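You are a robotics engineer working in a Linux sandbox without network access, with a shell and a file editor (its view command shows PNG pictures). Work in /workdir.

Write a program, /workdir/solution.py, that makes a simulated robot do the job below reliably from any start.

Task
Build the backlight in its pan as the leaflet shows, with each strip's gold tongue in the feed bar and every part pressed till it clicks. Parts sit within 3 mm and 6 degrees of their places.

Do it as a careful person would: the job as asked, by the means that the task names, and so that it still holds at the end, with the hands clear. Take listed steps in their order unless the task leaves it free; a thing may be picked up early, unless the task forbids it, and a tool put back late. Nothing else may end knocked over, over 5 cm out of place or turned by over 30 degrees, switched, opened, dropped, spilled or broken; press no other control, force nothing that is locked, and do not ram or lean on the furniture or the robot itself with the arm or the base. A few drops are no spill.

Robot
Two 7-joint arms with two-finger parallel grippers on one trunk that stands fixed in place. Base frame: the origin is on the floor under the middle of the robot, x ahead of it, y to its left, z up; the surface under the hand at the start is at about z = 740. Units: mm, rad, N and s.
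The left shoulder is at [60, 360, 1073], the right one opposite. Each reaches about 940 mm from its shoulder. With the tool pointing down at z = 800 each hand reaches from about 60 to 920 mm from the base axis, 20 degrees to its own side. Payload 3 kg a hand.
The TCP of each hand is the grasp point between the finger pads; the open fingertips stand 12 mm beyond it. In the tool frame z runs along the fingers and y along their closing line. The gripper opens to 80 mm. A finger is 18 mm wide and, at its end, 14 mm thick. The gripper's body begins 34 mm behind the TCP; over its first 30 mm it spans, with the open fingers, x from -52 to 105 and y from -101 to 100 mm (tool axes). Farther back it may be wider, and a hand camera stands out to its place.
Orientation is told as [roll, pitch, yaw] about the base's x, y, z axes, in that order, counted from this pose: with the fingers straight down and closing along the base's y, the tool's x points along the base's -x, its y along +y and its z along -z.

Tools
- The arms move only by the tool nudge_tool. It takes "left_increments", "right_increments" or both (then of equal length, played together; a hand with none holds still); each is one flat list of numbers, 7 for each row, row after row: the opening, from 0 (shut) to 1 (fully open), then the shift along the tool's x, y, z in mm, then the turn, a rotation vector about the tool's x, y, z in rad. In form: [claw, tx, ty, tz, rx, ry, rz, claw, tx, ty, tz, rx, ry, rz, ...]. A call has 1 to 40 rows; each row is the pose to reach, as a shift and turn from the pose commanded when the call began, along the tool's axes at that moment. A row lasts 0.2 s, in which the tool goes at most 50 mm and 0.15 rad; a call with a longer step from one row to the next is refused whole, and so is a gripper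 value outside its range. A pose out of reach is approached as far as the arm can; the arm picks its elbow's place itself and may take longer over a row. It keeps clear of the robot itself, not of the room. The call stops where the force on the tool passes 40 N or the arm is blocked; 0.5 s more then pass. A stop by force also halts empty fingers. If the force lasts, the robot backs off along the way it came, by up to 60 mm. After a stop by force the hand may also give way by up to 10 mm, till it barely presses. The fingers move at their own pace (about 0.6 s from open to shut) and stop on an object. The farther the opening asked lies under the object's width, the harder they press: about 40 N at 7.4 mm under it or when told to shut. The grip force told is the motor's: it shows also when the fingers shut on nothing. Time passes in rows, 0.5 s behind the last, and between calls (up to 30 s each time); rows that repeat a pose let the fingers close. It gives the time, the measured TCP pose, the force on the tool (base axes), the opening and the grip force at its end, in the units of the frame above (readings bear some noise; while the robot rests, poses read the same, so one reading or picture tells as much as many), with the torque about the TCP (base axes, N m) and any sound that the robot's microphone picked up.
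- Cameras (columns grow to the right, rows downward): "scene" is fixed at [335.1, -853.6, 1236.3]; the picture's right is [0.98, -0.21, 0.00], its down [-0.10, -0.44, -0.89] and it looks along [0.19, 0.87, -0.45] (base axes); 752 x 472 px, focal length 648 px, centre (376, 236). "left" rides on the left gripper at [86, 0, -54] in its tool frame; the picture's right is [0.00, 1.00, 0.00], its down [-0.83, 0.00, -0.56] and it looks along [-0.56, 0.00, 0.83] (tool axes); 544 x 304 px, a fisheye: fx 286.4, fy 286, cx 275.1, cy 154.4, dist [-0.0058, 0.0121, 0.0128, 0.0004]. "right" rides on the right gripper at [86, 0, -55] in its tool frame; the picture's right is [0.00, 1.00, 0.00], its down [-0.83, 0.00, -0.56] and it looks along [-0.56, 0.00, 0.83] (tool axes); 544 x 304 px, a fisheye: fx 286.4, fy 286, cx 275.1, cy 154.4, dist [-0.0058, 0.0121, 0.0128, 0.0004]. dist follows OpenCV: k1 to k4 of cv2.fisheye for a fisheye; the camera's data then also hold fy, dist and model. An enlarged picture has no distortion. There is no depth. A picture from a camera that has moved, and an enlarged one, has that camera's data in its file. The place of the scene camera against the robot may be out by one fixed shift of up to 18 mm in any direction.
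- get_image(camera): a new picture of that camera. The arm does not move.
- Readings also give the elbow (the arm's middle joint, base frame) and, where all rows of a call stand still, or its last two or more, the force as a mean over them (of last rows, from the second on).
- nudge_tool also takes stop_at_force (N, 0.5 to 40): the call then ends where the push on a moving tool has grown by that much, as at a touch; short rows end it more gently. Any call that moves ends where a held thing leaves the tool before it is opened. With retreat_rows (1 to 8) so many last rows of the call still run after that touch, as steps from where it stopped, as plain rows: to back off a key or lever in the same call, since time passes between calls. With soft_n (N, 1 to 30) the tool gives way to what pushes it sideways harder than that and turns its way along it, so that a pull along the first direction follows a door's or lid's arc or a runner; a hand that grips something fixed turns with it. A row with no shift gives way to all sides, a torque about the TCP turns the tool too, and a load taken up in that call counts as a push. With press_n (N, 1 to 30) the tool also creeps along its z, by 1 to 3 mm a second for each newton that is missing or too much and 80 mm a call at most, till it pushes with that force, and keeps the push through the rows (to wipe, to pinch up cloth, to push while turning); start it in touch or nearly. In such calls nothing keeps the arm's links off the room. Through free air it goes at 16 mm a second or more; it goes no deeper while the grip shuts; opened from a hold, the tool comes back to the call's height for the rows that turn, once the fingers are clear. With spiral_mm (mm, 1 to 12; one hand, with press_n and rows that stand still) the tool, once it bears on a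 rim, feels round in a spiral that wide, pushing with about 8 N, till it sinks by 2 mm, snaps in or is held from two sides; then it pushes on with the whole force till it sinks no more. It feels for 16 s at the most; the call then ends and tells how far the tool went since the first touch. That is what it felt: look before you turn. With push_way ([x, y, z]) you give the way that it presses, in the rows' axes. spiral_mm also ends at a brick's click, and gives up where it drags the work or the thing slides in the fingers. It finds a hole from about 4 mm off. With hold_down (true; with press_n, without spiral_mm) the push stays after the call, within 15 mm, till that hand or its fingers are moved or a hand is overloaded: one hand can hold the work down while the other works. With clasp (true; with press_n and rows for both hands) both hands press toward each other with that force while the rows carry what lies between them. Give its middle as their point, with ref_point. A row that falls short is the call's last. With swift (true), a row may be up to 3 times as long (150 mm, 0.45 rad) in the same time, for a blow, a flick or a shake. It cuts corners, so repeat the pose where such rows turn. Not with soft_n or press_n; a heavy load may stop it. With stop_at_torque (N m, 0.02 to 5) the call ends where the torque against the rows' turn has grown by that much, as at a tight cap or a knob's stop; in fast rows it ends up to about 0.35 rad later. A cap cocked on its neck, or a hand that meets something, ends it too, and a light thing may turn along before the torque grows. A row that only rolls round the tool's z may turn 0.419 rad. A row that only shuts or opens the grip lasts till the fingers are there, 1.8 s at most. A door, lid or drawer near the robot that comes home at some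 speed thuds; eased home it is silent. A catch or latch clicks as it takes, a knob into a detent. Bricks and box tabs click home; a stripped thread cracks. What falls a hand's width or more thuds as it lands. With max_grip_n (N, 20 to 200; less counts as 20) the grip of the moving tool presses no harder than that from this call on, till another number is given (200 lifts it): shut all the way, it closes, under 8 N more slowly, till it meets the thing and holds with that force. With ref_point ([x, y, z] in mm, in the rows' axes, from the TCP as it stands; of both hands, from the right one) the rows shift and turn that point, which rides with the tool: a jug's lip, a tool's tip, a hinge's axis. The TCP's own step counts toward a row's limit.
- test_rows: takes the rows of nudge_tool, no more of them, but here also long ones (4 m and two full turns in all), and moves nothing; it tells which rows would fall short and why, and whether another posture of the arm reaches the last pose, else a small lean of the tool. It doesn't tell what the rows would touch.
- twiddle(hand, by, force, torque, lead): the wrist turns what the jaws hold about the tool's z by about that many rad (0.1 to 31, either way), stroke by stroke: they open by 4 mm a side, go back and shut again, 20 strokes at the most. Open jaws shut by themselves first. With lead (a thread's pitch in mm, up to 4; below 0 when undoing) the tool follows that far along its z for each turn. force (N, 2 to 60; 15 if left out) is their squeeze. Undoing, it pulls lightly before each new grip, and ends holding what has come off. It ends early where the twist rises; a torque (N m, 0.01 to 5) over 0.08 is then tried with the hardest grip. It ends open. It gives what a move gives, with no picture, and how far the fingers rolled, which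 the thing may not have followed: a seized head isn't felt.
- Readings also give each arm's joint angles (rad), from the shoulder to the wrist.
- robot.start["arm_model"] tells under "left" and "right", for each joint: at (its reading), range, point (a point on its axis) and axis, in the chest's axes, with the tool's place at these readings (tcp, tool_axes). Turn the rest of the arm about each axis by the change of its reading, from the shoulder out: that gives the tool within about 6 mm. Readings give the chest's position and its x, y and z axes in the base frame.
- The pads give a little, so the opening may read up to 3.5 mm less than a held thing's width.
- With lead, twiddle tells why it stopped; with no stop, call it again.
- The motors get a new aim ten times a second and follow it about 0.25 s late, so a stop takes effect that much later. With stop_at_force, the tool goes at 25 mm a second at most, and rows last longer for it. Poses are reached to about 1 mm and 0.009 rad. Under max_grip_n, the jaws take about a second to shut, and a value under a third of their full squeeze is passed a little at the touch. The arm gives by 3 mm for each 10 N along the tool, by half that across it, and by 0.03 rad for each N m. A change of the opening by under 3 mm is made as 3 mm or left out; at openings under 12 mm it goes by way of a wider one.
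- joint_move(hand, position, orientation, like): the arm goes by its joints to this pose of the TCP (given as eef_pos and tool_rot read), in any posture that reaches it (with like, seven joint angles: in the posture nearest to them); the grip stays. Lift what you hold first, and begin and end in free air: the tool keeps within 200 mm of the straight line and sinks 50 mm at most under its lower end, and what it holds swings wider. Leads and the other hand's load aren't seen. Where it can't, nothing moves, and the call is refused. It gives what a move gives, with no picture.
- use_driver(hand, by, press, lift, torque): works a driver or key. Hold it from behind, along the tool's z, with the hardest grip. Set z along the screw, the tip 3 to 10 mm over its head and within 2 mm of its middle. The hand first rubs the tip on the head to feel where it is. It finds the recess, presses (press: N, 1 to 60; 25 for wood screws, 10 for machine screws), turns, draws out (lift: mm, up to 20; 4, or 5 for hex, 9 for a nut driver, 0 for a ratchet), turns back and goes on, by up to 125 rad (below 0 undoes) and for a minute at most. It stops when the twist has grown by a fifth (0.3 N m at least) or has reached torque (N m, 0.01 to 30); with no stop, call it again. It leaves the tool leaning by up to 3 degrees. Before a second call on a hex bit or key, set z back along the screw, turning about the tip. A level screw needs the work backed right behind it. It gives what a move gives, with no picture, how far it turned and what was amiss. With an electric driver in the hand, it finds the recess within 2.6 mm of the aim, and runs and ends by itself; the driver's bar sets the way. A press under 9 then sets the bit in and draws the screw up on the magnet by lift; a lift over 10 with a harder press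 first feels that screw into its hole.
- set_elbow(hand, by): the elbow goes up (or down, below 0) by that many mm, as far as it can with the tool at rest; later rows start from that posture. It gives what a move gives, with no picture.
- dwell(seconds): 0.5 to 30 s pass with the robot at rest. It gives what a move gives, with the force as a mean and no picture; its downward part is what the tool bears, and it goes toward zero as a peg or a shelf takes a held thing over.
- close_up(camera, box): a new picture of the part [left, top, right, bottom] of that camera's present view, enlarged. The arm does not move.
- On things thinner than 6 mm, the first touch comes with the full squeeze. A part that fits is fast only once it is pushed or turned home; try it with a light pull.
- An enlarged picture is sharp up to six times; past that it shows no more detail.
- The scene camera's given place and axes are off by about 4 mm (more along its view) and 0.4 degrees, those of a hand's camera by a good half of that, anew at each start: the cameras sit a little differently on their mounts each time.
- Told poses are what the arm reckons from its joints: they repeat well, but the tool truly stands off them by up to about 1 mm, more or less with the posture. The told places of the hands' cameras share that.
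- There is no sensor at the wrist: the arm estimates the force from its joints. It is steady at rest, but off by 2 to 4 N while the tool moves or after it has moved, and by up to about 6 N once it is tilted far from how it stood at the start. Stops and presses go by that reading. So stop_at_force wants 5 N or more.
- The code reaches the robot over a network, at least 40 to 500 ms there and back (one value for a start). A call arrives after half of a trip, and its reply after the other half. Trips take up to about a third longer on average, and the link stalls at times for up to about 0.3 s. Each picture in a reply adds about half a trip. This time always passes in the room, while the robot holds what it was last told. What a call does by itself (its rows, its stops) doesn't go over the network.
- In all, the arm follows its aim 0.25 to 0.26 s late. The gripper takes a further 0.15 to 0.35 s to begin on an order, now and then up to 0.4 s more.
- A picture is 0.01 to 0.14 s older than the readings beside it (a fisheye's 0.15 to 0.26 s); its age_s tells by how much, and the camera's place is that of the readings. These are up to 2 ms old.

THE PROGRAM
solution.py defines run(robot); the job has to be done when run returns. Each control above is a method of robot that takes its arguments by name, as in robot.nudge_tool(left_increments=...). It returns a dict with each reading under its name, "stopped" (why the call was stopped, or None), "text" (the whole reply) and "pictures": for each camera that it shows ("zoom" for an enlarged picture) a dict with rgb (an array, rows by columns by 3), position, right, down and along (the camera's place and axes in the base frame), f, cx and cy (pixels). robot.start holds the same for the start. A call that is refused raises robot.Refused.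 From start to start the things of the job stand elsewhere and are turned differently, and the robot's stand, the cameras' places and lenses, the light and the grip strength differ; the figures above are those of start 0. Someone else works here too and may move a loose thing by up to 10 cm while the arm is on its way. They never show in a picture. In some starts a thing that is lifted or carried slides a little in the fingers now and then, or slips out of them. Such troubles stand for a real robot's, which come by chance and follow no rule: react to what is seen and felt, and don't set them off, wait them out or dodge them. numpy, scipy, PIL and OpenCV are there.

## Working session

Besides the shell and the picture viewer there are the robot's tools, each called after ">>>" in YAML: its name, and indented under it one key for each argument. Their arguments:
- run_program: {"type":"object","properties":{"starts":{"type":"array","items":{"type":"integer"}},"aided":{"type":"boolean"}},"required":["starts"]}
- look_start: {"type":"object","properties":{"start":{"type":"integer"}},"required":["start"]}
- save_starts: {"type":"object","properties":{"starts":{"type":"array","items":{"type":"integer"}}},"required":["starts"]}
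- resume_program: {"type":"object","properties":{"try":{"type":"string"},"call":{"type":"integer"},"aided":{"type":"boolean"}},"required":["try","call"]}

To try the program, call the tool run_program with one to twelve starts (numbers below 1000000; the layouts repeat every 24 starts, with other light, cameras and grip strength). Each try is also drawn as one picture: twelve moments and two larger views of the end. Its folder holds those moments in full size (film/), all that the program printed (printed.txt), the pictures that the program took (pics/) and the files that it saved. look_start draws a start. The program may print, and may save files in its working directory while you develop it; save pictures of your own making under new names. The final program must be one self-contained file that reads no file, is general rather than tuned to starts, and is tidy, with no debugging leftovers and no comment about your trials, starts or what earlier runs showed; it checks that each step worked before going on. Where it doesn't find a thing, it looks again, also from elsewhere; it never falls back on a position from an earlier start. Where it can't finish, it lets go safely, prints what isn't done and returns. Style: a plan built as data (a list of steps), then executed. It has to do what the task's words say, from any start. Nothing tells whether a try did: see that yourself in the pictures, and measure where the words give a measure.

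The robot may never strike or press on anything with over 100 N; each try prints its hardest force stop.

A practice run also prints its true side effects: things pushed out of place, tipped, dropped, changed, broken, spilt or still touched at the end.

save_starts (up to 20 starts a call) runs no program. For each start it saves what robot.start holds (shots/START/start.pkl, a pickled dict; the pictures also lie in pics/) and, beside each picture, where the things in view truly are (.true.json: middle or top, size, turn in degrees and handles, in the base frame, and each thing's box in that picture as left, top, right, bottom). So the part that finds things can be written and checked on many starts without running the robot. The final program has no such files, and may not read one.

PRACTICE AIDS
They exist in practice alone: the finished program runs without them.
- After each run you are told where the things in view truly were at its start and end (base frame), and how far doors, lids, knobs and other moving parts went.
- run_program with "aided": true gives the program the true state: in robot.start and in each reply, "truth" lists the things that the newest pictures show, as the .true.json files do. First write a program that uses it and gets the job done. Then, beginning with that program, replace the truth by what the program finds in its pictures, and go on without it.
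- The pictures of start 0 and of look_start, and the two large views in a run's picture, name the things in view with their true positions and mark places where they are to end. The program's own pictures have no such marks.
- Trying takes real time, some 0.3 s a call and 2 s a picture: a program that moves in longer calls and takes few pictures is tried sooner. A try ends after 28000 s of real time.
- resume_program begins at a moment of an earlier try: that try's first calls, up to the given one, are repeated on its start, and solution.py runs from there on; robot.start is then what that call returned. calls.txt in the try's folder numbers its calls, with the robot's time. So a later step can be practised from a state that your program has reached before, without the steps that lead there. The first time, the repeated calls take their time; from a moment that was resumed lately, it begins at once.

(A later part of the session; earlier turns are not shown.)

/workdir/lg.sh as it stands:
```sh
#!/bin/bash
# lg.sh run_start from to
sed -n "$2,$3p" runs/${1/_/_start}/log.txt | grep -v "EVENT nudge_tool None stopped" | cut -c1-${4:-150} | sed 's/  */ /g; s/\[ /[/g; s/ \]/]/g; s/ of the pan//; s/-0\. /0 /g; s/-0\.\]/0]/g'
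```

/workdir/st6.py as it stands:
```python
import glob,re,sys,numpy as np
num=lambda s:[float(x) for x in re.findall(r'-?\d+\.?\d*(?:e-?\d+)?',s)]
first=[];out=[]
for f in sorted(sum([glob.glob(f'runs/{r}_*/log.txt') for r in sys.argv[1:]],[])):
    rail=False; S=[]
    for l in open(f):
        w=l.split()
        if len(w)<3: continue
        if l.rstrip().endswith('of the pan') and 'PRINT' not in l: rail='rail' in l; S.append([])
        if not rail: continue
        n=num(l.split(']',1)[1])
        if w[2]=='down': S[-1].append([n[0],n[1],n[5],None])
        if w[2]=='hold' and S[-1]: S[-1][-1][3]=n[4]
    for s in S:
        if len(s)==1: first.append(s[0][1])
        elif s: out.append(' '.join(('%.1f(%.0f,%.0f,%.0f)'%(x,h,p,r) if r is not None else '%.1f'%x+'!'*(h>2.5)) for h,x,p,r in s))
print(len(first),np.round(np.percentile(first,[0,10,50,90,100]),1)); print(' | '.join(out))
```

```bash
cd /workdir && ls runs/041_start293 | grep -v pkl; cat rails.sh; cat src/c_view.py
```

```text
calls.txt
film
film.png
log.txt
pics
printed.txt
solution.py
for f in runs/$1*/log.txt; do awk -v f=${f:5:12} '/end rail at.*pan$/{r=1; printf "\n%s ",f} /pin at.*pan$/{r=0} r{gsub(/[\[\]]/," "); if($3=="option") o=$5" "$6; if($3=="pre") printf "%s pre %.1f(%.2f)", o,$4,$10; if($3=="gripped") printf " g %.1f",$5; if($3=="hold") printf " | %s h %.1f,%.1f", $1,$4,$6; if($3=="pan") printf " p %.1f",$4; if($3=="down") printf " d %.1f@%.1f",$4,$5; if($3=="press") printf " P%.1f",$5}' $f; done | cut -c1-230
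# ---------------------------------------------------------------- pictures and outline fitting

class View:
    """An enlarged picture of a hand's camera, with the hand's pose at the time."""

    def __init__(self, picture, hand_pose, mount, opening, gain):
        self.rgb = picture["rgb"].astype(np.float32) * np.float32(gain)
        self.f = picture["f"]
        self.centre = np.array([picture["cx"], picture["cy"]]) - 0.5
        self.hand_pose, self.opening = hand_pose, opening
        self.camera = hand_pose @ mount
        self.clear = np.zeros(self.rgb.shape[:2], np.uint8)
        self.clear[3:-3, 3:-3] = 1
        self.hide(hand_pose, [box(*b) for b in gripper_boxes(opening)[:6]])

    def pixels(self, local):
        """Pixels of points given in the camera's frame."""
        return self.centre + self.f * local[..., :2] / np.maximum(local[..., 2:], 1.0)

    def project(self, points):
        return self.pixels(apply(inv(self.camera), points))

    def hide(self, pose, solids):
        """Marks what these convex solids cover as not to be seen."""
        for solid in solids:
            grown = solid + np.sign(solid - solid.mean(0))
            hull = cv2.convexHull(np.clip(self.project(apply(pose, grown)), -3e4, 3e4).astype(np.int32))
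            cv2.fillConvexPoly(self.clear, hull, 0)

    def shows(self, pixels):
        column = np.clip(np.rint(pixels[..., 0]), 0, self.clear.shape[1] - 1).astype(int)
        row = np.clip(np.rint(pixels[..., 1]), 0, self.clear.shape[0] - 1).astype(int)
        return self.clear[row, column] > 0

    def colours(self, pixels):
        return cv2.remap(self.rgb, pixels.astype(np.float32), None, cv2.INTER_LINEAR,
                         borderMode=cv2.BORDER_REPLICATE)

    def chart(self, grid):
        """The colours at a grid of points, and which of the points are in sight."""
        pixels = self.project(grid)
        return self.colours(pixels), self.shows(pixels)


def outline(view, to_camera, patch):
    """Points on the visible outline of a patch, with their outward normals in the picture."""
    hulls = []
    for solid in patch.solids:
        local = apply(to_camera, solid)
        if local[:, 2].min() < 2:
            continue
        pixels = view.pixels(local)
        order = cv2.convexHull(pixels.astype(np.float32), returnPoints=False)[:, 0]
        order = np.r_[order, order[0]]
        sides = np.diff(pixels[order], axis=0)
        normals = sides[:, ::-1] * (1, -1) / (norm(sides, axis=1, keepdims=True) + 1e-9)
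        hulls.append((solid[order], normals, (normals * pixels[order[:-1]]).sum(1)))
    points, outward = [np.zeros((0, 3))], [np.zeros((0, 2))]
    for corners, normals, _ in hulls:
        way = np.r_[0, np.cumsum(norm(np.diff(corners, axis=0), axis=1))]
        at = np.arange(patch.spacing / 2, way[-1], patch.spacing)
        points.append(np.column_stack([np.interp(at, way, c) for c in corners.T]))
        outward.append(normals[np.searchsorted(way, at) - 1])
    points, outward = np.vstack(points), np.vstack(outward)
    pixels = view.pixels(apply(to_camera, points))
    keep = (view.shows(pixels) | patch.on_hand) & (patch.only(points) if patch.only else True)
    for _, normals, offsets in hulls:
        keep &= ((pixels + 0.3 * outward) @ normals.T - offsets).max(1) > 0
    return points[keep], outward[keep]


class Edges:
    """The edges that a picture has within `reach` mm of the outline of a shape."""

    def __init__(self, view, to_camera, shape, reach):
        lines = [outline(view, to_camera, patch) for patch in shape]
        self.view, self.cuts = view, np.cumsum([len(points) for points, _ in lines])[:-1]
        self.points, self.normals = (np.vstack(column) for column in zip(*lines))
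        local = apply(to_camera, self.points)
        scale = view.f / local[:, 2]
        self.noise = np.hypot(0.3, 0.08 * scale)
        self.found, self.weight = view.pixels(local), np.zeros(len(local))
        if not len(local):
            return
        ticks = np.arange(-24, 25)
        step = np.maximum(reach * scale / 20, 0.4)
        colours = view.colours(self.found[:, None] + (step[:, None] * ticks)[..., None] * self.normals[:, None])
        fall = -ndimage.gaussian_filter1d(colours, 1.5, axis=1, order=1)
        contrast = np.vstack([patch.cue(part) for patch, part in zip(shape, np.split(fall, self.cuts))])
        span = np.maximum(reach * scale, 1.6) / step
        inner = contrast[:, 1:-1]
        peaks = (inner >= contrast[:, :-2]) & (inner > contrast[:, 2:]) & (abs(ticks[1:-1]) <= span[:, None])
        merit = np.where(peaks, inner * (1 - 0.5 * (ticks[1:-1] / span[:, None]) ** 2), 0)
        rows, best = np.arange(len(local)), merit.argmax(1) + 1
        before, peak, after = (contrast[rows, best + k] for k in (-1, 0, 1))
        between = np.clip(0.5 * (after - before) / np.maximum(2 * peak - before - after, 1e-6), -0.5, 0.5)
        self.found = self.found + (step * (ticks[best] + between))[:, None] * self.normals
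        strength = peak / (colours[rows, best].mean(1) + 25)
        self.weight = np.clip(strength / 0.012 - 0.5, 0, 1) * (merit.max(1) > 0)

    def misses(self, to_camera):
        """How far the outline lies from the edges, in units of their noise."""
        return ((self.view.pixels(apply(to_camera, self.points)) - self.found) * self.normals).sum(1) / self.noise

    def hits(self, to_camera):
        """For each patch, which points of its outline have an edge on them."""
        return np.split((self.weight > 0.3) & (abs(self.misses(to_camera)) < 3), self.cuts)


SWELL = 0.5  # pixels by which blur and glare make a patch look larger or smaller


def adjust(sightings, spread, reaches):
    """Finds the small parameters that lay outlines on edges.

    `sightings(x)` lists (view, pose in the camera's frame, shape); `spread` is how large each
    parameter is expected to be. Gives the parameters and the share of the outlines that lies on edges.
    """
    spread = np.array(spread, float)
    x = np.zeros(len(spread))
    for reach in reaches:
        edges = [Edges(*sighting, reach) for sighting in sightings(x * spread)]
        weight = np.hstack([e.weight for e in edges])

        def misses(at):
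            return np.hstack([e.misses(s[1]) for e, s in zip(edges, sightings(at * spread))])

        miss = misses(x)
        slope = np.column_stack([(misses(x + 1e-3 * unit) - miss) / 1e-3 for unit in np.eye(len(x))])
        swell = block_diag(*(part[:, None] for e in edges for part in np.split(SWELL / e.noise, e.cuts)))
        slope, start = np.hstack([slope, swell]), np.r_[x, np.zeros(swell.shape[1])]
        change = np.zeros(len(start))
        for tolerance in np.geomspace(max(6 * reach, 2), max(reach, 1.5), 8):
            trust = 0.1 * weight / (1 + ((miss + slope @ change) / tolerance) ** 2) ** 2
            weighted = slope.T * trust
            change = -np.linalg.solve(weighted @ slope + np.eye(len(start)), weighted @ miss + start)
        x = x + change[:len(x)]
    tally = {}
    for edge, (_, pose, shape) in zip(edges, sightings(x * spread)):
        for patch, hits in zip(shape, edge.hits(pose)):
            tally.setdefault(patch, []).extend(hits)
    return x * spread, np.mean([np.mean(hits) for hits in tally.values() if len(hits) >= 10] or [0])


def fit(shape, pose, views, spread, reaches=(3, 2, 1, 0.6), about=None):
    """Refines the pose of a shape; gives it with the share of its outline that lies on edges.

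    `spread` holds the expected shifts and turns, in the frame `about` or else in the shape's own.
    """
    about = pose if about is None else about
    starts, rest = [inv(view.camera) @ about for view in views], inv(about) @ pose
    x, share = adjust(lambda x: [(v, s @ twist(x) @ rest, shape) for v, s in zip(views, starts)], spread, reaches)
    return about @ twist(x) @ rest, share
```

```bash
cd /workdir && cat dev.py sh.py; grep -n "end rail at" runs/041_start293/log.txt; n=$(grep -n "end rail at" runs/041_start293/log.txt | head -1 | cut -d: -f1); ./lg.sh 041_293 $n $((n+42)) | grep -vE "hold|down"; python sh.py 3 500 041_293:51 041_293:52 041_293:60
```

```text
import glob,pickle,time
exec(''.join(open(f).read() for f in sorted(glob.glob('/workdir/src/[a-y]_*.py'))))
from vis import load,sheet
np.set_printoptions(precision=2,suppress=True,linewidth=200)
def told(p): T=np.eye(4); T[:3]=np.column_stack([p['right'],p['down'],p['along'],p['position']]); return T
def readpose(r,h): return frame(r[h+'_eef_pos'],*r[h+'_tool_rot'][::-1])
def tmount(s,h):
    d=pickle.load(open(f'/workdir/shots/{s}/start.pkl','rb')); return inv(readpose(d,h))@told(d['pictures'][h])
def mkview(p,h,tm,mount=None): return View(p,readpose(p['read'],h),tm if mount is None else mount,p['read'][h+'_gripper_width'],1)
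def draw(view,items,k=1,crop=False):
    im=cv2.resize(np.clip(255*(view.rgb/255)**.8,0,255).astype(np.uint8),None,fx=k,fy=k,interpolation=cv2.INTER_CUBIC); U=[]
    for pose,shape in items:
        T=inv(view.camera)@pose; e=Edges(view,T,shape,.6); ok=(e.weight>.3)&(abs(e.misses(T))<3)
        for u,o in zip(view.pixels(apply(T,e.points)),ok):
            u=(u+.5)*k-.5; U.append(u); cv2.circle(im,tuple(np.rint(u).astype(int)),1 if k>1 else 0,(0,255,255) if o else (255,0,0),-1)
    if crop and U:
        a=np.maximum(np.min(U,0)-25,0).astype(int); b=(np.max(U,0)+25).astype(int); im=im[a[1]:b[1],a[0]:b[0]]
    return im[::-1,::-1].copy()

NOM=np.array([[0,0.827,0.5622,-85.62],[1,0,0,0],[0,0.5622,-0.827,54.16],[0,0,0,1]])
def six(E): return np.r_[E[:3,3],Rotation.from_matrix(E[:3,:3]).as_rotvec()*1e3]
def LOG(*a): print(*[np.round(x, 2) if isinstance(x, (float, np.floating, np.ndarray, list)) else x for x in a])
SHOW=[0]
def DEBUG(name,pan,found):
    if SHOW[0]: print(name,(lambda t:' '.join(t.split()).replace('[ ','['))(' | '.join(f"{(inv(pan)@p)[:3,3].round().astype(int)} {np.degrees(angles(p)).round().astype(int)} {s:.2f}" for p,s in sorted(found,key=lambda r:-r[1])[:SHOW[0]])))
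def rd(n): return glob.glob(f'/workdir/runs/{n}*' if '_' not in n else f'/workdir/runs/{n.replace("_","_start")}')[0]
def lv(run,i):
    d=pickle.load(open(f'{rd(run)}/v{i:03d}.pkl','rb')); d['rgb']=cv2.imdecode(d['png'],1)
    v=View(d,d['hand'],d['mount'],d['opening'],d['gain']); v.pan=d['pan']; v.side=d['side']; return v
def show(run,ids,cols=4,size=450):
    ims=[]
    for i in ids:
        im=draw(lv(run,i),[]); cv2.putText(im,str(i),(5,25),0,.8,(255,255,0),2); ims.append(im)
    sheet(ims,cols,'/workdir/pics/a.png',size)
from dev import *
import sys
ims=[]
for a in sys.argv[3:]:
    s,i=a.split(':')
    im=draw(lv(s,int(i)),[]); cv2.putText(im,a,(5,25),0,.8,(255,255,0),2); ims.append(im)
sheet(ims,int(sys.argv[1]),'/workdir/pics/a.png',int(sys.argv[2]))
127:[v49 c312] end rail at (0, 152) of the pan
165:[v60 c390] end rail at (0, -152) of the pan
[v49 c312] end rail at (0, 152)
[v49 c312] option 1.48 right [12. 14.] [37.02 -242.19 14. -0.15 0] [-12. 151.5 32. 0. 0]
[v50 c315] pre [0.52 -0.4 0.38 0.05 -0.08 1.36] 0.99
[v50 c322] at [0.5 -0.03 -0.34 3.05 -0.07 4.01]
[v50 c323] joints right [-0.07 0.69 0.11 1.94 -0.15 0.52 0.3]
[v50 c323] gripped 13.2 [-0.11 0.05 0 -7. -5. 0]
[v50 c325] joints right [0.53 0.93 0.21 1.38 -0.22 0.84 0.79]
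[v51 c326] pan [1.58 0.02 0.25 0. 0. -1.8] 0.52
[v52 c333] pan [0.46 -0.27 0.07 0. 0. -1.4] 0.47
[v53 c339] pan [0.16 0.19 0.29 0. 0. -1.41] 0.65
[v54 c346] pan [-0.3 0.19 0.3 0. 0. -2.9] 0.76
[v55 c352] pan [0.34 -0.3 0.37 0. 0. 0.29] 0.75
[v56 c357] pan [-0.05 0.28 0.3 0. 0. -0.57] 0.8
[v57 c361] pan [0.02 -0.05 0.31 0. 0. 0.42] 0.69
[v58 c367] pan [0.16 -0.29 0.24 0. 0. -0.43] 0.64
[v59 c372] pan [0.13 0.07 0.3 0. 0. -1.15] 0.73
[v60 c379] pan [0.06 -0.33 -0.08 0. 0. 3.37] 0.41
[v60 c389] press 24 0.71 [0.07 0.34] 1 [-1.1 -1.4 2.1]
[v60 c390] end rail at (0, -152)
[v60 c390] option 2.28 right [-40. 14.] [-38.51 -288.56 14. 0 0] [-40. -151.5 32. 0 0]
[v61 c394] pre [-0.21 0.36 0.44 0.01 3. -1.39] 0.98
[v61 c397] at [0.04 0.19 0.77 3.99 -3. -0.28]
[v61 c398] joints right [-0.11 0.54 0.06 2.23 -0.09 0.38 0.02]
```

View /workdir/pics/a.png

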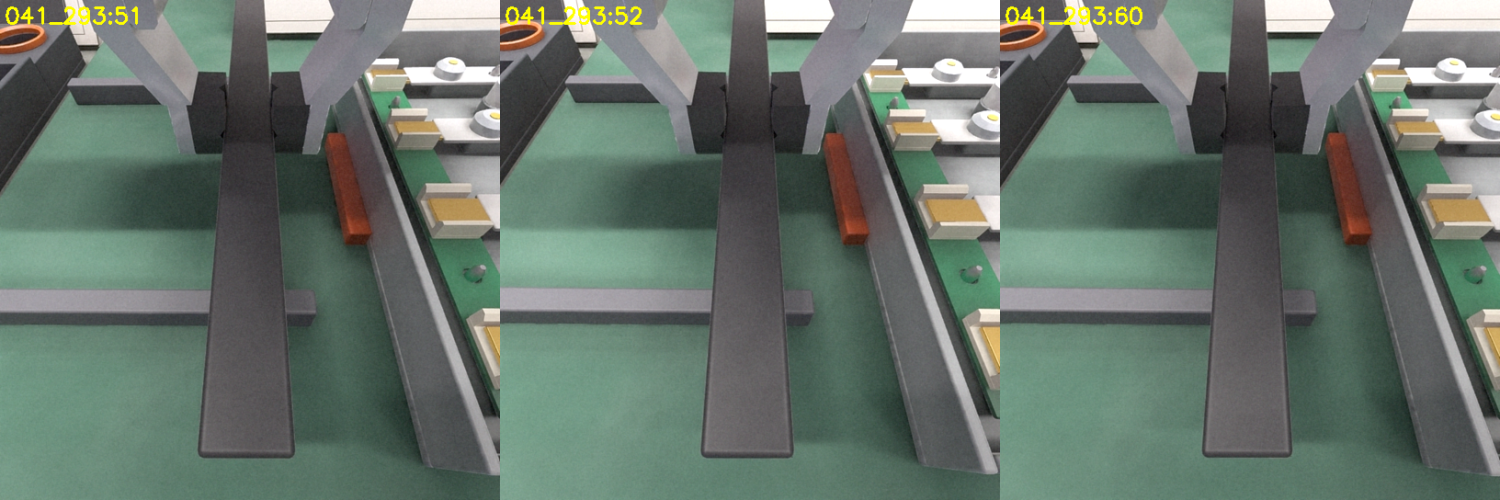

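```bash
cd /workdir && ls runs | cut -d_ -f1 | uniq -c | tr '\n' ' '; echo; for r in 029 030 031 032 033 034; do echo $r; python st6.py $r 2>/dev/null | cut -c1-300; done; cat st4.py; python st4.py | tail -50
```

```text
      1 002       1 004       1 005       1 006       8 007       1 008       1 009       1 010       1 011       1 012       4 013       6 014       8 015      12 016      10 017      12 018       4 019      12 020       1 021      10 022       1 023       1 024       1 025       1 026       1 027      12 028       1 029      12 030      12 031       8 032       1 033      12 034       1 035       1 036       1 037      12 038      12 039      12 040       6 041 
029
030
031
19 [-0.2 -0.1  0.4  0.8  0.9]
-0.5(8,-2,0) 1.2 | 0.2(7,-1,4) 1.0 | -0.8(6,1,17) 0.8 | 0.2(4,2,41) 0.9 | 0.2(3,8,39) 1.4(3,-12,-20) -0.8(6,10,10) 2.7(6,-1,-1) -1.5(4,8,36) 0.2 | 0.2(7,1,-3) 0.7
032
033
034
17 [-0.4 -0.   0.3  0.4  0.9]
-0.6(6,6,27) 0.4 | -0.3(6,9,4) 0.6 | -0.4(7,9,0) 0.5 | 0.1(4,-9,-23) 0.5(5,-6,-2) -0.9(4,10,30) 2.7(4,-4,-23) -1.6(4,16,25) 0.8(6,-2,6) -0.3(5,3,37) 4.1(3,-13,-19) -2.4! | -0.8(7,0,4) 1.6 | -0.6(6,11,18) 1.4(4,-6,-15) -0.2
import glob,re,collections
num=lambda s:[float(x) for x in re.findall(r'-?\d+\.?\d*(?:e-?\d+)?',s)]
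N=collections.Counter(); O=collections.Counter(); runs=0
for f in sorted(glob.glob('runs/0*/log.txt')):
    kind=None; k=0; ev=[]; lying=False; first=False
    for l in open(f):
        w=l.split()
        if len(w)<3: continue
        if l.rstrip().endswith('of the pan') and 'PRINT' not in l: kind=w[3]
        if w[2]=='option': n=num(l.split(']',1)[1]); lying=kind=='pin' and n[2]<19
        kk=(kind or '?')+'L'*lying
        if w[2]=='gripped': k+=1; N[kk]+=1; first=True
        if w[2]=='hold' and first:
            first=False; n=num(l.split(']',1)[1])
            if len(n)>5 and (abs(n[0])>2.5 or n[2]<-1.5 or abs(n[4])>60): ev.append(f'{k}{kk}~({n[0]:.0f},{n[2]:.0f},{n[4]:.0f})')
        if w[2]=='PRINT' and 'left the tool' in l: ev.append(f'{k}{kk}!r'+re.search(r'row (\d+)',l)[1]); O[kk]+=1
    runs+=k>0
    if any('!' in e for e in ev): print(f[5:-8].replace('start',''),k,*ev)
print(runs,N,O)
014_9 4 2strip!r7 4strip!r8
018_99 8 3strip!r7 4strip~(4,-1,-3) 6strip~(4,-1,2)
019_9 2 1?!r22
022_2 15 15pinL!r22
022_8 18 9pinL!r11
028_146 22 1bar!r16
028_150 22 11pin!r9
028_157 13 1bar~(1,2,-81) 12pin!r3
028_158 11 11pin!r3
028_165 5 4strip!r9
031_242 22 1bar!r6 14pinL!r13 17pinL!r8
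032_203 17 11pinL!r6
034_252 15 12pin!r3
034_257 11 11rail!r16
039_265 20 1bar!r5
041_294 15 1bar~(1,2,-93) 10pin!r13
167 Counter({'pin': 644, 'strip': 556, 'pinL': 320, 'rail': 277, 'bar': 143, '?': 119}) Counter({'pinL': 5, 'pin': 5, 'strip': 4, 'bar': 3, '?': 1, 'rail': 1})
```

```bash
cd /workdir && cmp solution.py final_040.py && echo final-in-place; cat runs/040_start294/printed.txt | cut -c1-200; wc -l runs/040_start294/calls.txt; grep -n -i -E "left the tool|stopped" runs/040_start294/calls.txt | head; sed -n 1,3p runs/040_start294/calls.txt | cut -c1-200; cat mkres.py x_res.py x_drop2.py; cat ed.py; sed -n 1,93p src/a_geom.py
```

```text
final-in-place
light strip at (24, -2) of the pan: the left arm was stopped in row 9 (left hand): the held thing left the tool; the commanded pose is now the measured one
light strip at (-24, -2) of the pan: the fingers did not get hold of the light strip
light strip at (-24, -2) of the pan: the fingers did not get hold of the light strip
light strip at (-24, -2) of the pan: no light strip is to be seen
light strip at (-24, -2) of the pan: no light strip is to be seen
light strip at (-24, -2) of the pan: no light strip is to be seen
light strip at (-24, -2) of the pan: no light strip is to be seen
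light strip at (-24, -2) of the pan: no light strip is to be seen
light strip at (-24, -2) of the pan: no light strip is to be seen
Not done: light strip at (-24, -2) of the pan; light strip at (-72, -2) of the pan; support pin at (48, 75) of the pan; support pin at (48, -85) of the pan; support pin at (0, -5) of the pan; support 
664 runs/040_start294/calls.txt
1 3.5 s nudge_tool
2 6.4 s nudge_tool
3 10.0 s nudge_tool
"""mkres.py run view experiment.py : builds solution.py for resume_program; the experiment defines main(job)."""
from dev import *
import sys,os
run,i=sys.argv[1],int(sys.argv[2]); D={}
for k in range(1,i+1):
    d=pickle.load(open(f'{rd(run)}/v{k:03d}.pkl','rb')); D[d['side']]=(d['mount'].tolist(),d['gain'].tolist()); pan=d['pan']
s=pickle.load(open('shots/0/start.pkl','rb'))
model={h:{'point':[list(map(float,s['arm_model'][h]['point'][0]))]} for h in D}
open('x_res.py','w').write(f'''
def _run(robot):
    robot.start = dict(robot.start, arm_model={model}, pictures={{h: robot.get_image(camera=h)['pictures'][h] for h in ('left', 'right')}})
    robot.start.update({{k: v for k, v in robot.dwell(seconds=0.5).items() if k != 'pictures'}})
    job = Job(robot, PLAN); job.pan = np.array({pan.tolist()}); job.uncalibrated = []
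    for arm in job.arms:
        arm.mount, arm.gain = map(np.array, {D}[arm.side]); arm.opening = min(arm.width, 80)
        arm.parked_joints = np.array([-0.1, -0.8, -0.2, 2.8, -0.2, 1.1, -0.2]) * ((1,) * 7 if arm.sign < 0 else (-1, 1, -1, 1, -1, 1, -1))
    job.active = min(job.arms, key=lambda a: a.pose[2, 3] - norm((a.pose - a.parking)[:3, 3]))
    main(job)
'''+open(sys.argv[3]).read())
os.system('./build.sh x_res.py')

def _run(robot):
    robot.start = dict(robot.start, arm_model={'right': {'point': [[60.0, -360.0, 0.0]]}, 'left': {'point': [[60.0, 360.0, 0.0]]}}, pictures={h: robot.get_image(camera=h)['pictures'][h] for h in ('left', 'right')})
    robot.start.update({k: v for k, v in robot.dwell(seconds=0.5).items() if k != 'pictures'})
    job = Job(robot, PLAN); job.pan = np.array([[0.9999971814200405, -0.0023742687243248684, 0.0, 585.5915499690605], [0.002374268724324868, 0.9999971814200402, 0.0, -88.29168240744927], [0.0, 0.0, 1.0, 752.2692303785154], [0.0, 0.0, 0.0, 1.0]]); job.uncalibrated = []
    for arm in job.arms:
        arm.mount, arm.gain = map(np.array, {'right': ([[-0.00023871195683829738, 0.8257448523452158, 0.5639815253783691, -85.78506407691374], [0.9999800340946192, -0.00367065493050315, 0.005983211851664168, -0.2847494896230558], [0.006955324321659594, 0.5639649452387733, -0.8257219712225893, 57.58878851764776], [0.0, 0.0, 0.0, 1.0]], [1.0954507769249284, 1.1483038968320718, 1.2106254849078213]), 'left': ([[0.0007752590120051657, 0.8270704244965492, 0.5620919158790332, -85.94963302580906], [0.9999947702290191, -0.002583931281358614, 0.002456178687441241, -1.4723284808772799], [0.003396902794568333, 0.5620856946460726, -0.8270669519002959, 54.463385055350365], [0.0, 0.0, 0.0, 1.0]], [1.0815378115758343, 1.0781217098336493, 1.1282969492459196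])}[arm.side]); arm.opening = min(arm.width, 80)
        arm.parked_joints = np.array([-0.1, -0.8, -0.2, 2.8, -0.2, 1.1, -0.2]) * ((1,) * 7 if arm.sign < 0 else (-1, 1, -1, 1, -1, 1, -1))
    job.active = min(job.arms, key=lambda a: a.pose[2, 3] - norm((a.pose - a.parking)[:3, 3]))
    main(job)
def main(job):
    job.done = PLAN[:10]
    job.survey(0)
    rail = min(job.parts(RAIL), key=lambda p: p.pose[1, 3])
    carry = job.choose([rail], functools.partial(seats_for, RAIL, job.pan @ PLAN[11].seat))
    job.pick_up(carry)
    job.roll_rail(PI / 2)
    for step in PLAN[10:]: job.achieve(step)
    job.retire()

_bring = Job.bring; _k = [0]; _drops = []
def bring(self, *a):
    if not _drops:
        rng = np.random.default_rng(int(abs(self.arms[0].mount[0, 3] * 1000))); _drops.extend([rng, DROPS(rng)])
    _k[0] += 1
    if _k[0] not in _drops[1]: return _bring(self, *a)
    arm = self.carry.arm
    def move(*goals, **kw):
        del arm.move
        poses = arm.way(goals); r = max(int(_drops[0].uniform(.2, .8) * len(poses)), 1); poses = poses[:r + 3]
        rows = arm.rows(poses); v = rows[arm.side + '_increments']
        for i in range(r, len(poses)): v[7 * i] = .5
        arm.read(arm.robot.nudge_tool(**rows)); arm.aim = poses[-1]; arm.set_fingers(0)
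        raise Trouble('TEST DROP at %s' % (inv(self.pan) @ poses[r])[:3, 3].round())
    arm.move = move
    _bring(self, *a)
Job.bring = bring
def DROPS(rng): return [rng.choice([1, 1, 2]), rng.choice([4, 5]), rng.choice([7, 8])]
_achieve = Job.achieve
Job.achieve = lambda self, step: step in PLAN[:5] and _achieve(self, step)
def sub(f,a,b,n=1):
    s=open(f).read(); assert s.count(a)>=1,(f,a); open(f,'w').write(s.replace(a,b) if n==0 else s.replace(a,b,n))
def between(f,a,b,new):
    s=open(f).read(); i=s.index(a); j=s.index(b,i) if b else len(s); open(f,'w').write(s[:i]+new+s[j:])
G,M,V,D,A,B,J,Z=('src/'+n+'.py' for n in 'a_geom b_models c_view d_find e_arm f_bench g_job z_dev'.split())
"""Builds the backlight in its pan: feed bar, four light strips, five support pins, two end rails.

Each hand first calibrates its camera on its own finger pads and on the pan. Then, for each step
of the plan, a part is found, gripped, measured in the fingers, set on its seat and pressed till
its click is heard. Poses are 4 x 4 matrices; units are mm, rad and N.
"""
import copy
import functools
import itertools
from dataclasses import dataclass, replace

import cv2
import numpy as np
from numpy.linalg import inv, norm
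from scipy import ndimage
from scipy.linalg import block_diag
from scipy.spatial import cKDTree
from scipy.spatial.transform import Rotation

PI = np.pi


# ---------------------------------------------------------------- geometry

def frame(xyz=(0, 0, 0), yaw=0.0, pitch=0.0, roll=0.0):
    pose = np.eye(4)
    pose[:3, :3] = Rotation.from_euler("xyz", [roll, pitch, yaw]).as_matrix()
    pose[:3, 3] = xyz
    return pose


def facing(place, target):
    """The frame at a place whose z points at a target."""
    ray = target - place
    return frame(place, np.arctan2(ray[1], ray[0]), np.arccos(ray[2] / norm(ray)))


def twist(six):
    """The pose made of a shift and a rotation vector."""
    pose = np.eye(4)
    pose[:3, :3] = cv2.Rodrigues(np.array(six[3:], float))[0]
    pose[:3, 3] = six[:3]
    return pose


def turn_of(pose):
    return Rotation.from_matrix(pose[:3, :3]).as_rotvec()


def angles(pose):
    """Yaw, pitch and roll of a pose."""
    return np.array([np.arctan2(pose[1, 0], pose[0, 0]), -np.arcsin(np.clip(pose[2, 0], -1, 1)),
                     np.arctan2(pose[2, 1], pose[2, 2])])


def apply(pose, points):
    return np.asarray(points, float) @ pose[:3, :3].T + pose[:3, 3]


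def shifted(pose, by):
    pose = pose.copy()
    pose[:3, 3] += by
    return pose


def raised(pose, by):
    return shifted(pose, (0, 0, by))


def is_upright(pose):
    return pose[2, 2] > 0.95


def wrap(angle):
    return (angle + PI) % (2 * PI) - PI


def box(xs, ys, zs):
    """The corners of a box."""
    return np.array(list(itertools.product(xs, ys, zs)), float)


def lathe(profile, x=0.0, y=0.0):
    """Points of an upright round solid with the given (radius, height) profile."""
    turn = np.arange(24) * PI / 12
    return np.vstack([np.c_[x + r * np.cos(turn), y + r * np.sin(turn), np.full(24, z)] for r, z in profile])


def block(xs, ys, zs, step=2.5):
    """Points that fill a box."""
    return box(*(np.linspace(a, b, int(np.ceil((b - a) / step)) + 1) for a, b in (xs, ys, zs)))
```

```bash
cd /workdir && cat shp.py; ls runs/040_start294/pics | grep png | wc -l; ls runs/040_start294/pics | grep png | sed -n 20,100p | tr '\n' ' '
```

```text
import glob,cv2,numpy as np,sys
run=sys.argv[1]; W=int(sys.argv[2]); F=sorted(glob.glob(f'/workdir/runs/{run.replace("_","_start")}/pics/*.png'))
ims=[]
for i in map(int,sys.argv[3:]):
    im=cv2.resize(cv2.imread(F[i])[::-1,::-1],(W,W*11//13)); cv2.putText(im,f'{i}:'+F[i].split('/')[-1][:3],(5,25),0,.7,(0,255,255),2); ims.append(im)
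while len(ims)%3: ims.append(0*im)
cv2.imwrite('/workdir/pics/a.png',np.vstack([np.hstack(ims[k:k+3]) for k in range(0,len(ims),3)]))
271
051_zoom.png 053_zoom.png 056_zoom.png 060_zoom.png 073_zoom.png 097_zoom.png 104_zoom.png 122_zoom.png 136_zoom.png 138_zoom.png 141_zoom.png 143_zoom.png 145_zoom.png 149_zoom.png 151_zoom.png 153_zoom.png 155_zoom.png 157_zoom.png 160_zoom.png 162_zoom.png 164_zoom.png 166_zoom.png 168_zoom.png 172_zoom.png 174_zoom.png 176_zoom.png 178_zoom.png 180_zoom.png 183_zoom.png 185_zoom.png 187_zoom.png 189_zoom.png 191_zoom.png 195_zoom.png 197_zoom.png 199_zoom.png 201_zoom.png 203_zoom.png 207_zoom.png 222_zoom.png 236_zoom.png 247_zoom.png 250_zoom.png 252_zoom.png 254_zoom.png 256_zoom.png 259_zoom.png 261_zoom.png 264_zoom.png 266_zoom.png 268_zoom.png 271_zoom.png 273_zoom.png 275_zoom.png 277_zoom.png 279_zoom.png 282_zoom.png 284_zoom.png 286_zoom.png 288_zoom.png 291_zoom.png 294_zoom.png 296_zoom.png 298_zoom.png 300_zoom.png 302_zoom.png 305_zoom.png 307_zoom.png 309_zoom.png 311_zoom.png 313_zoom.png 319_zoom.png 330_zoom.png 332_zoom.png 334_zoom.png 336_zoom.png 338_zoom.png 342_zoom.png 344_zoom.png 346_zoom.png 348_zoom.png 
```

```bash
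cd /workdir && python shp.py 040_294 560 27 29 31 72 74 76
```

```text
(no output)
```

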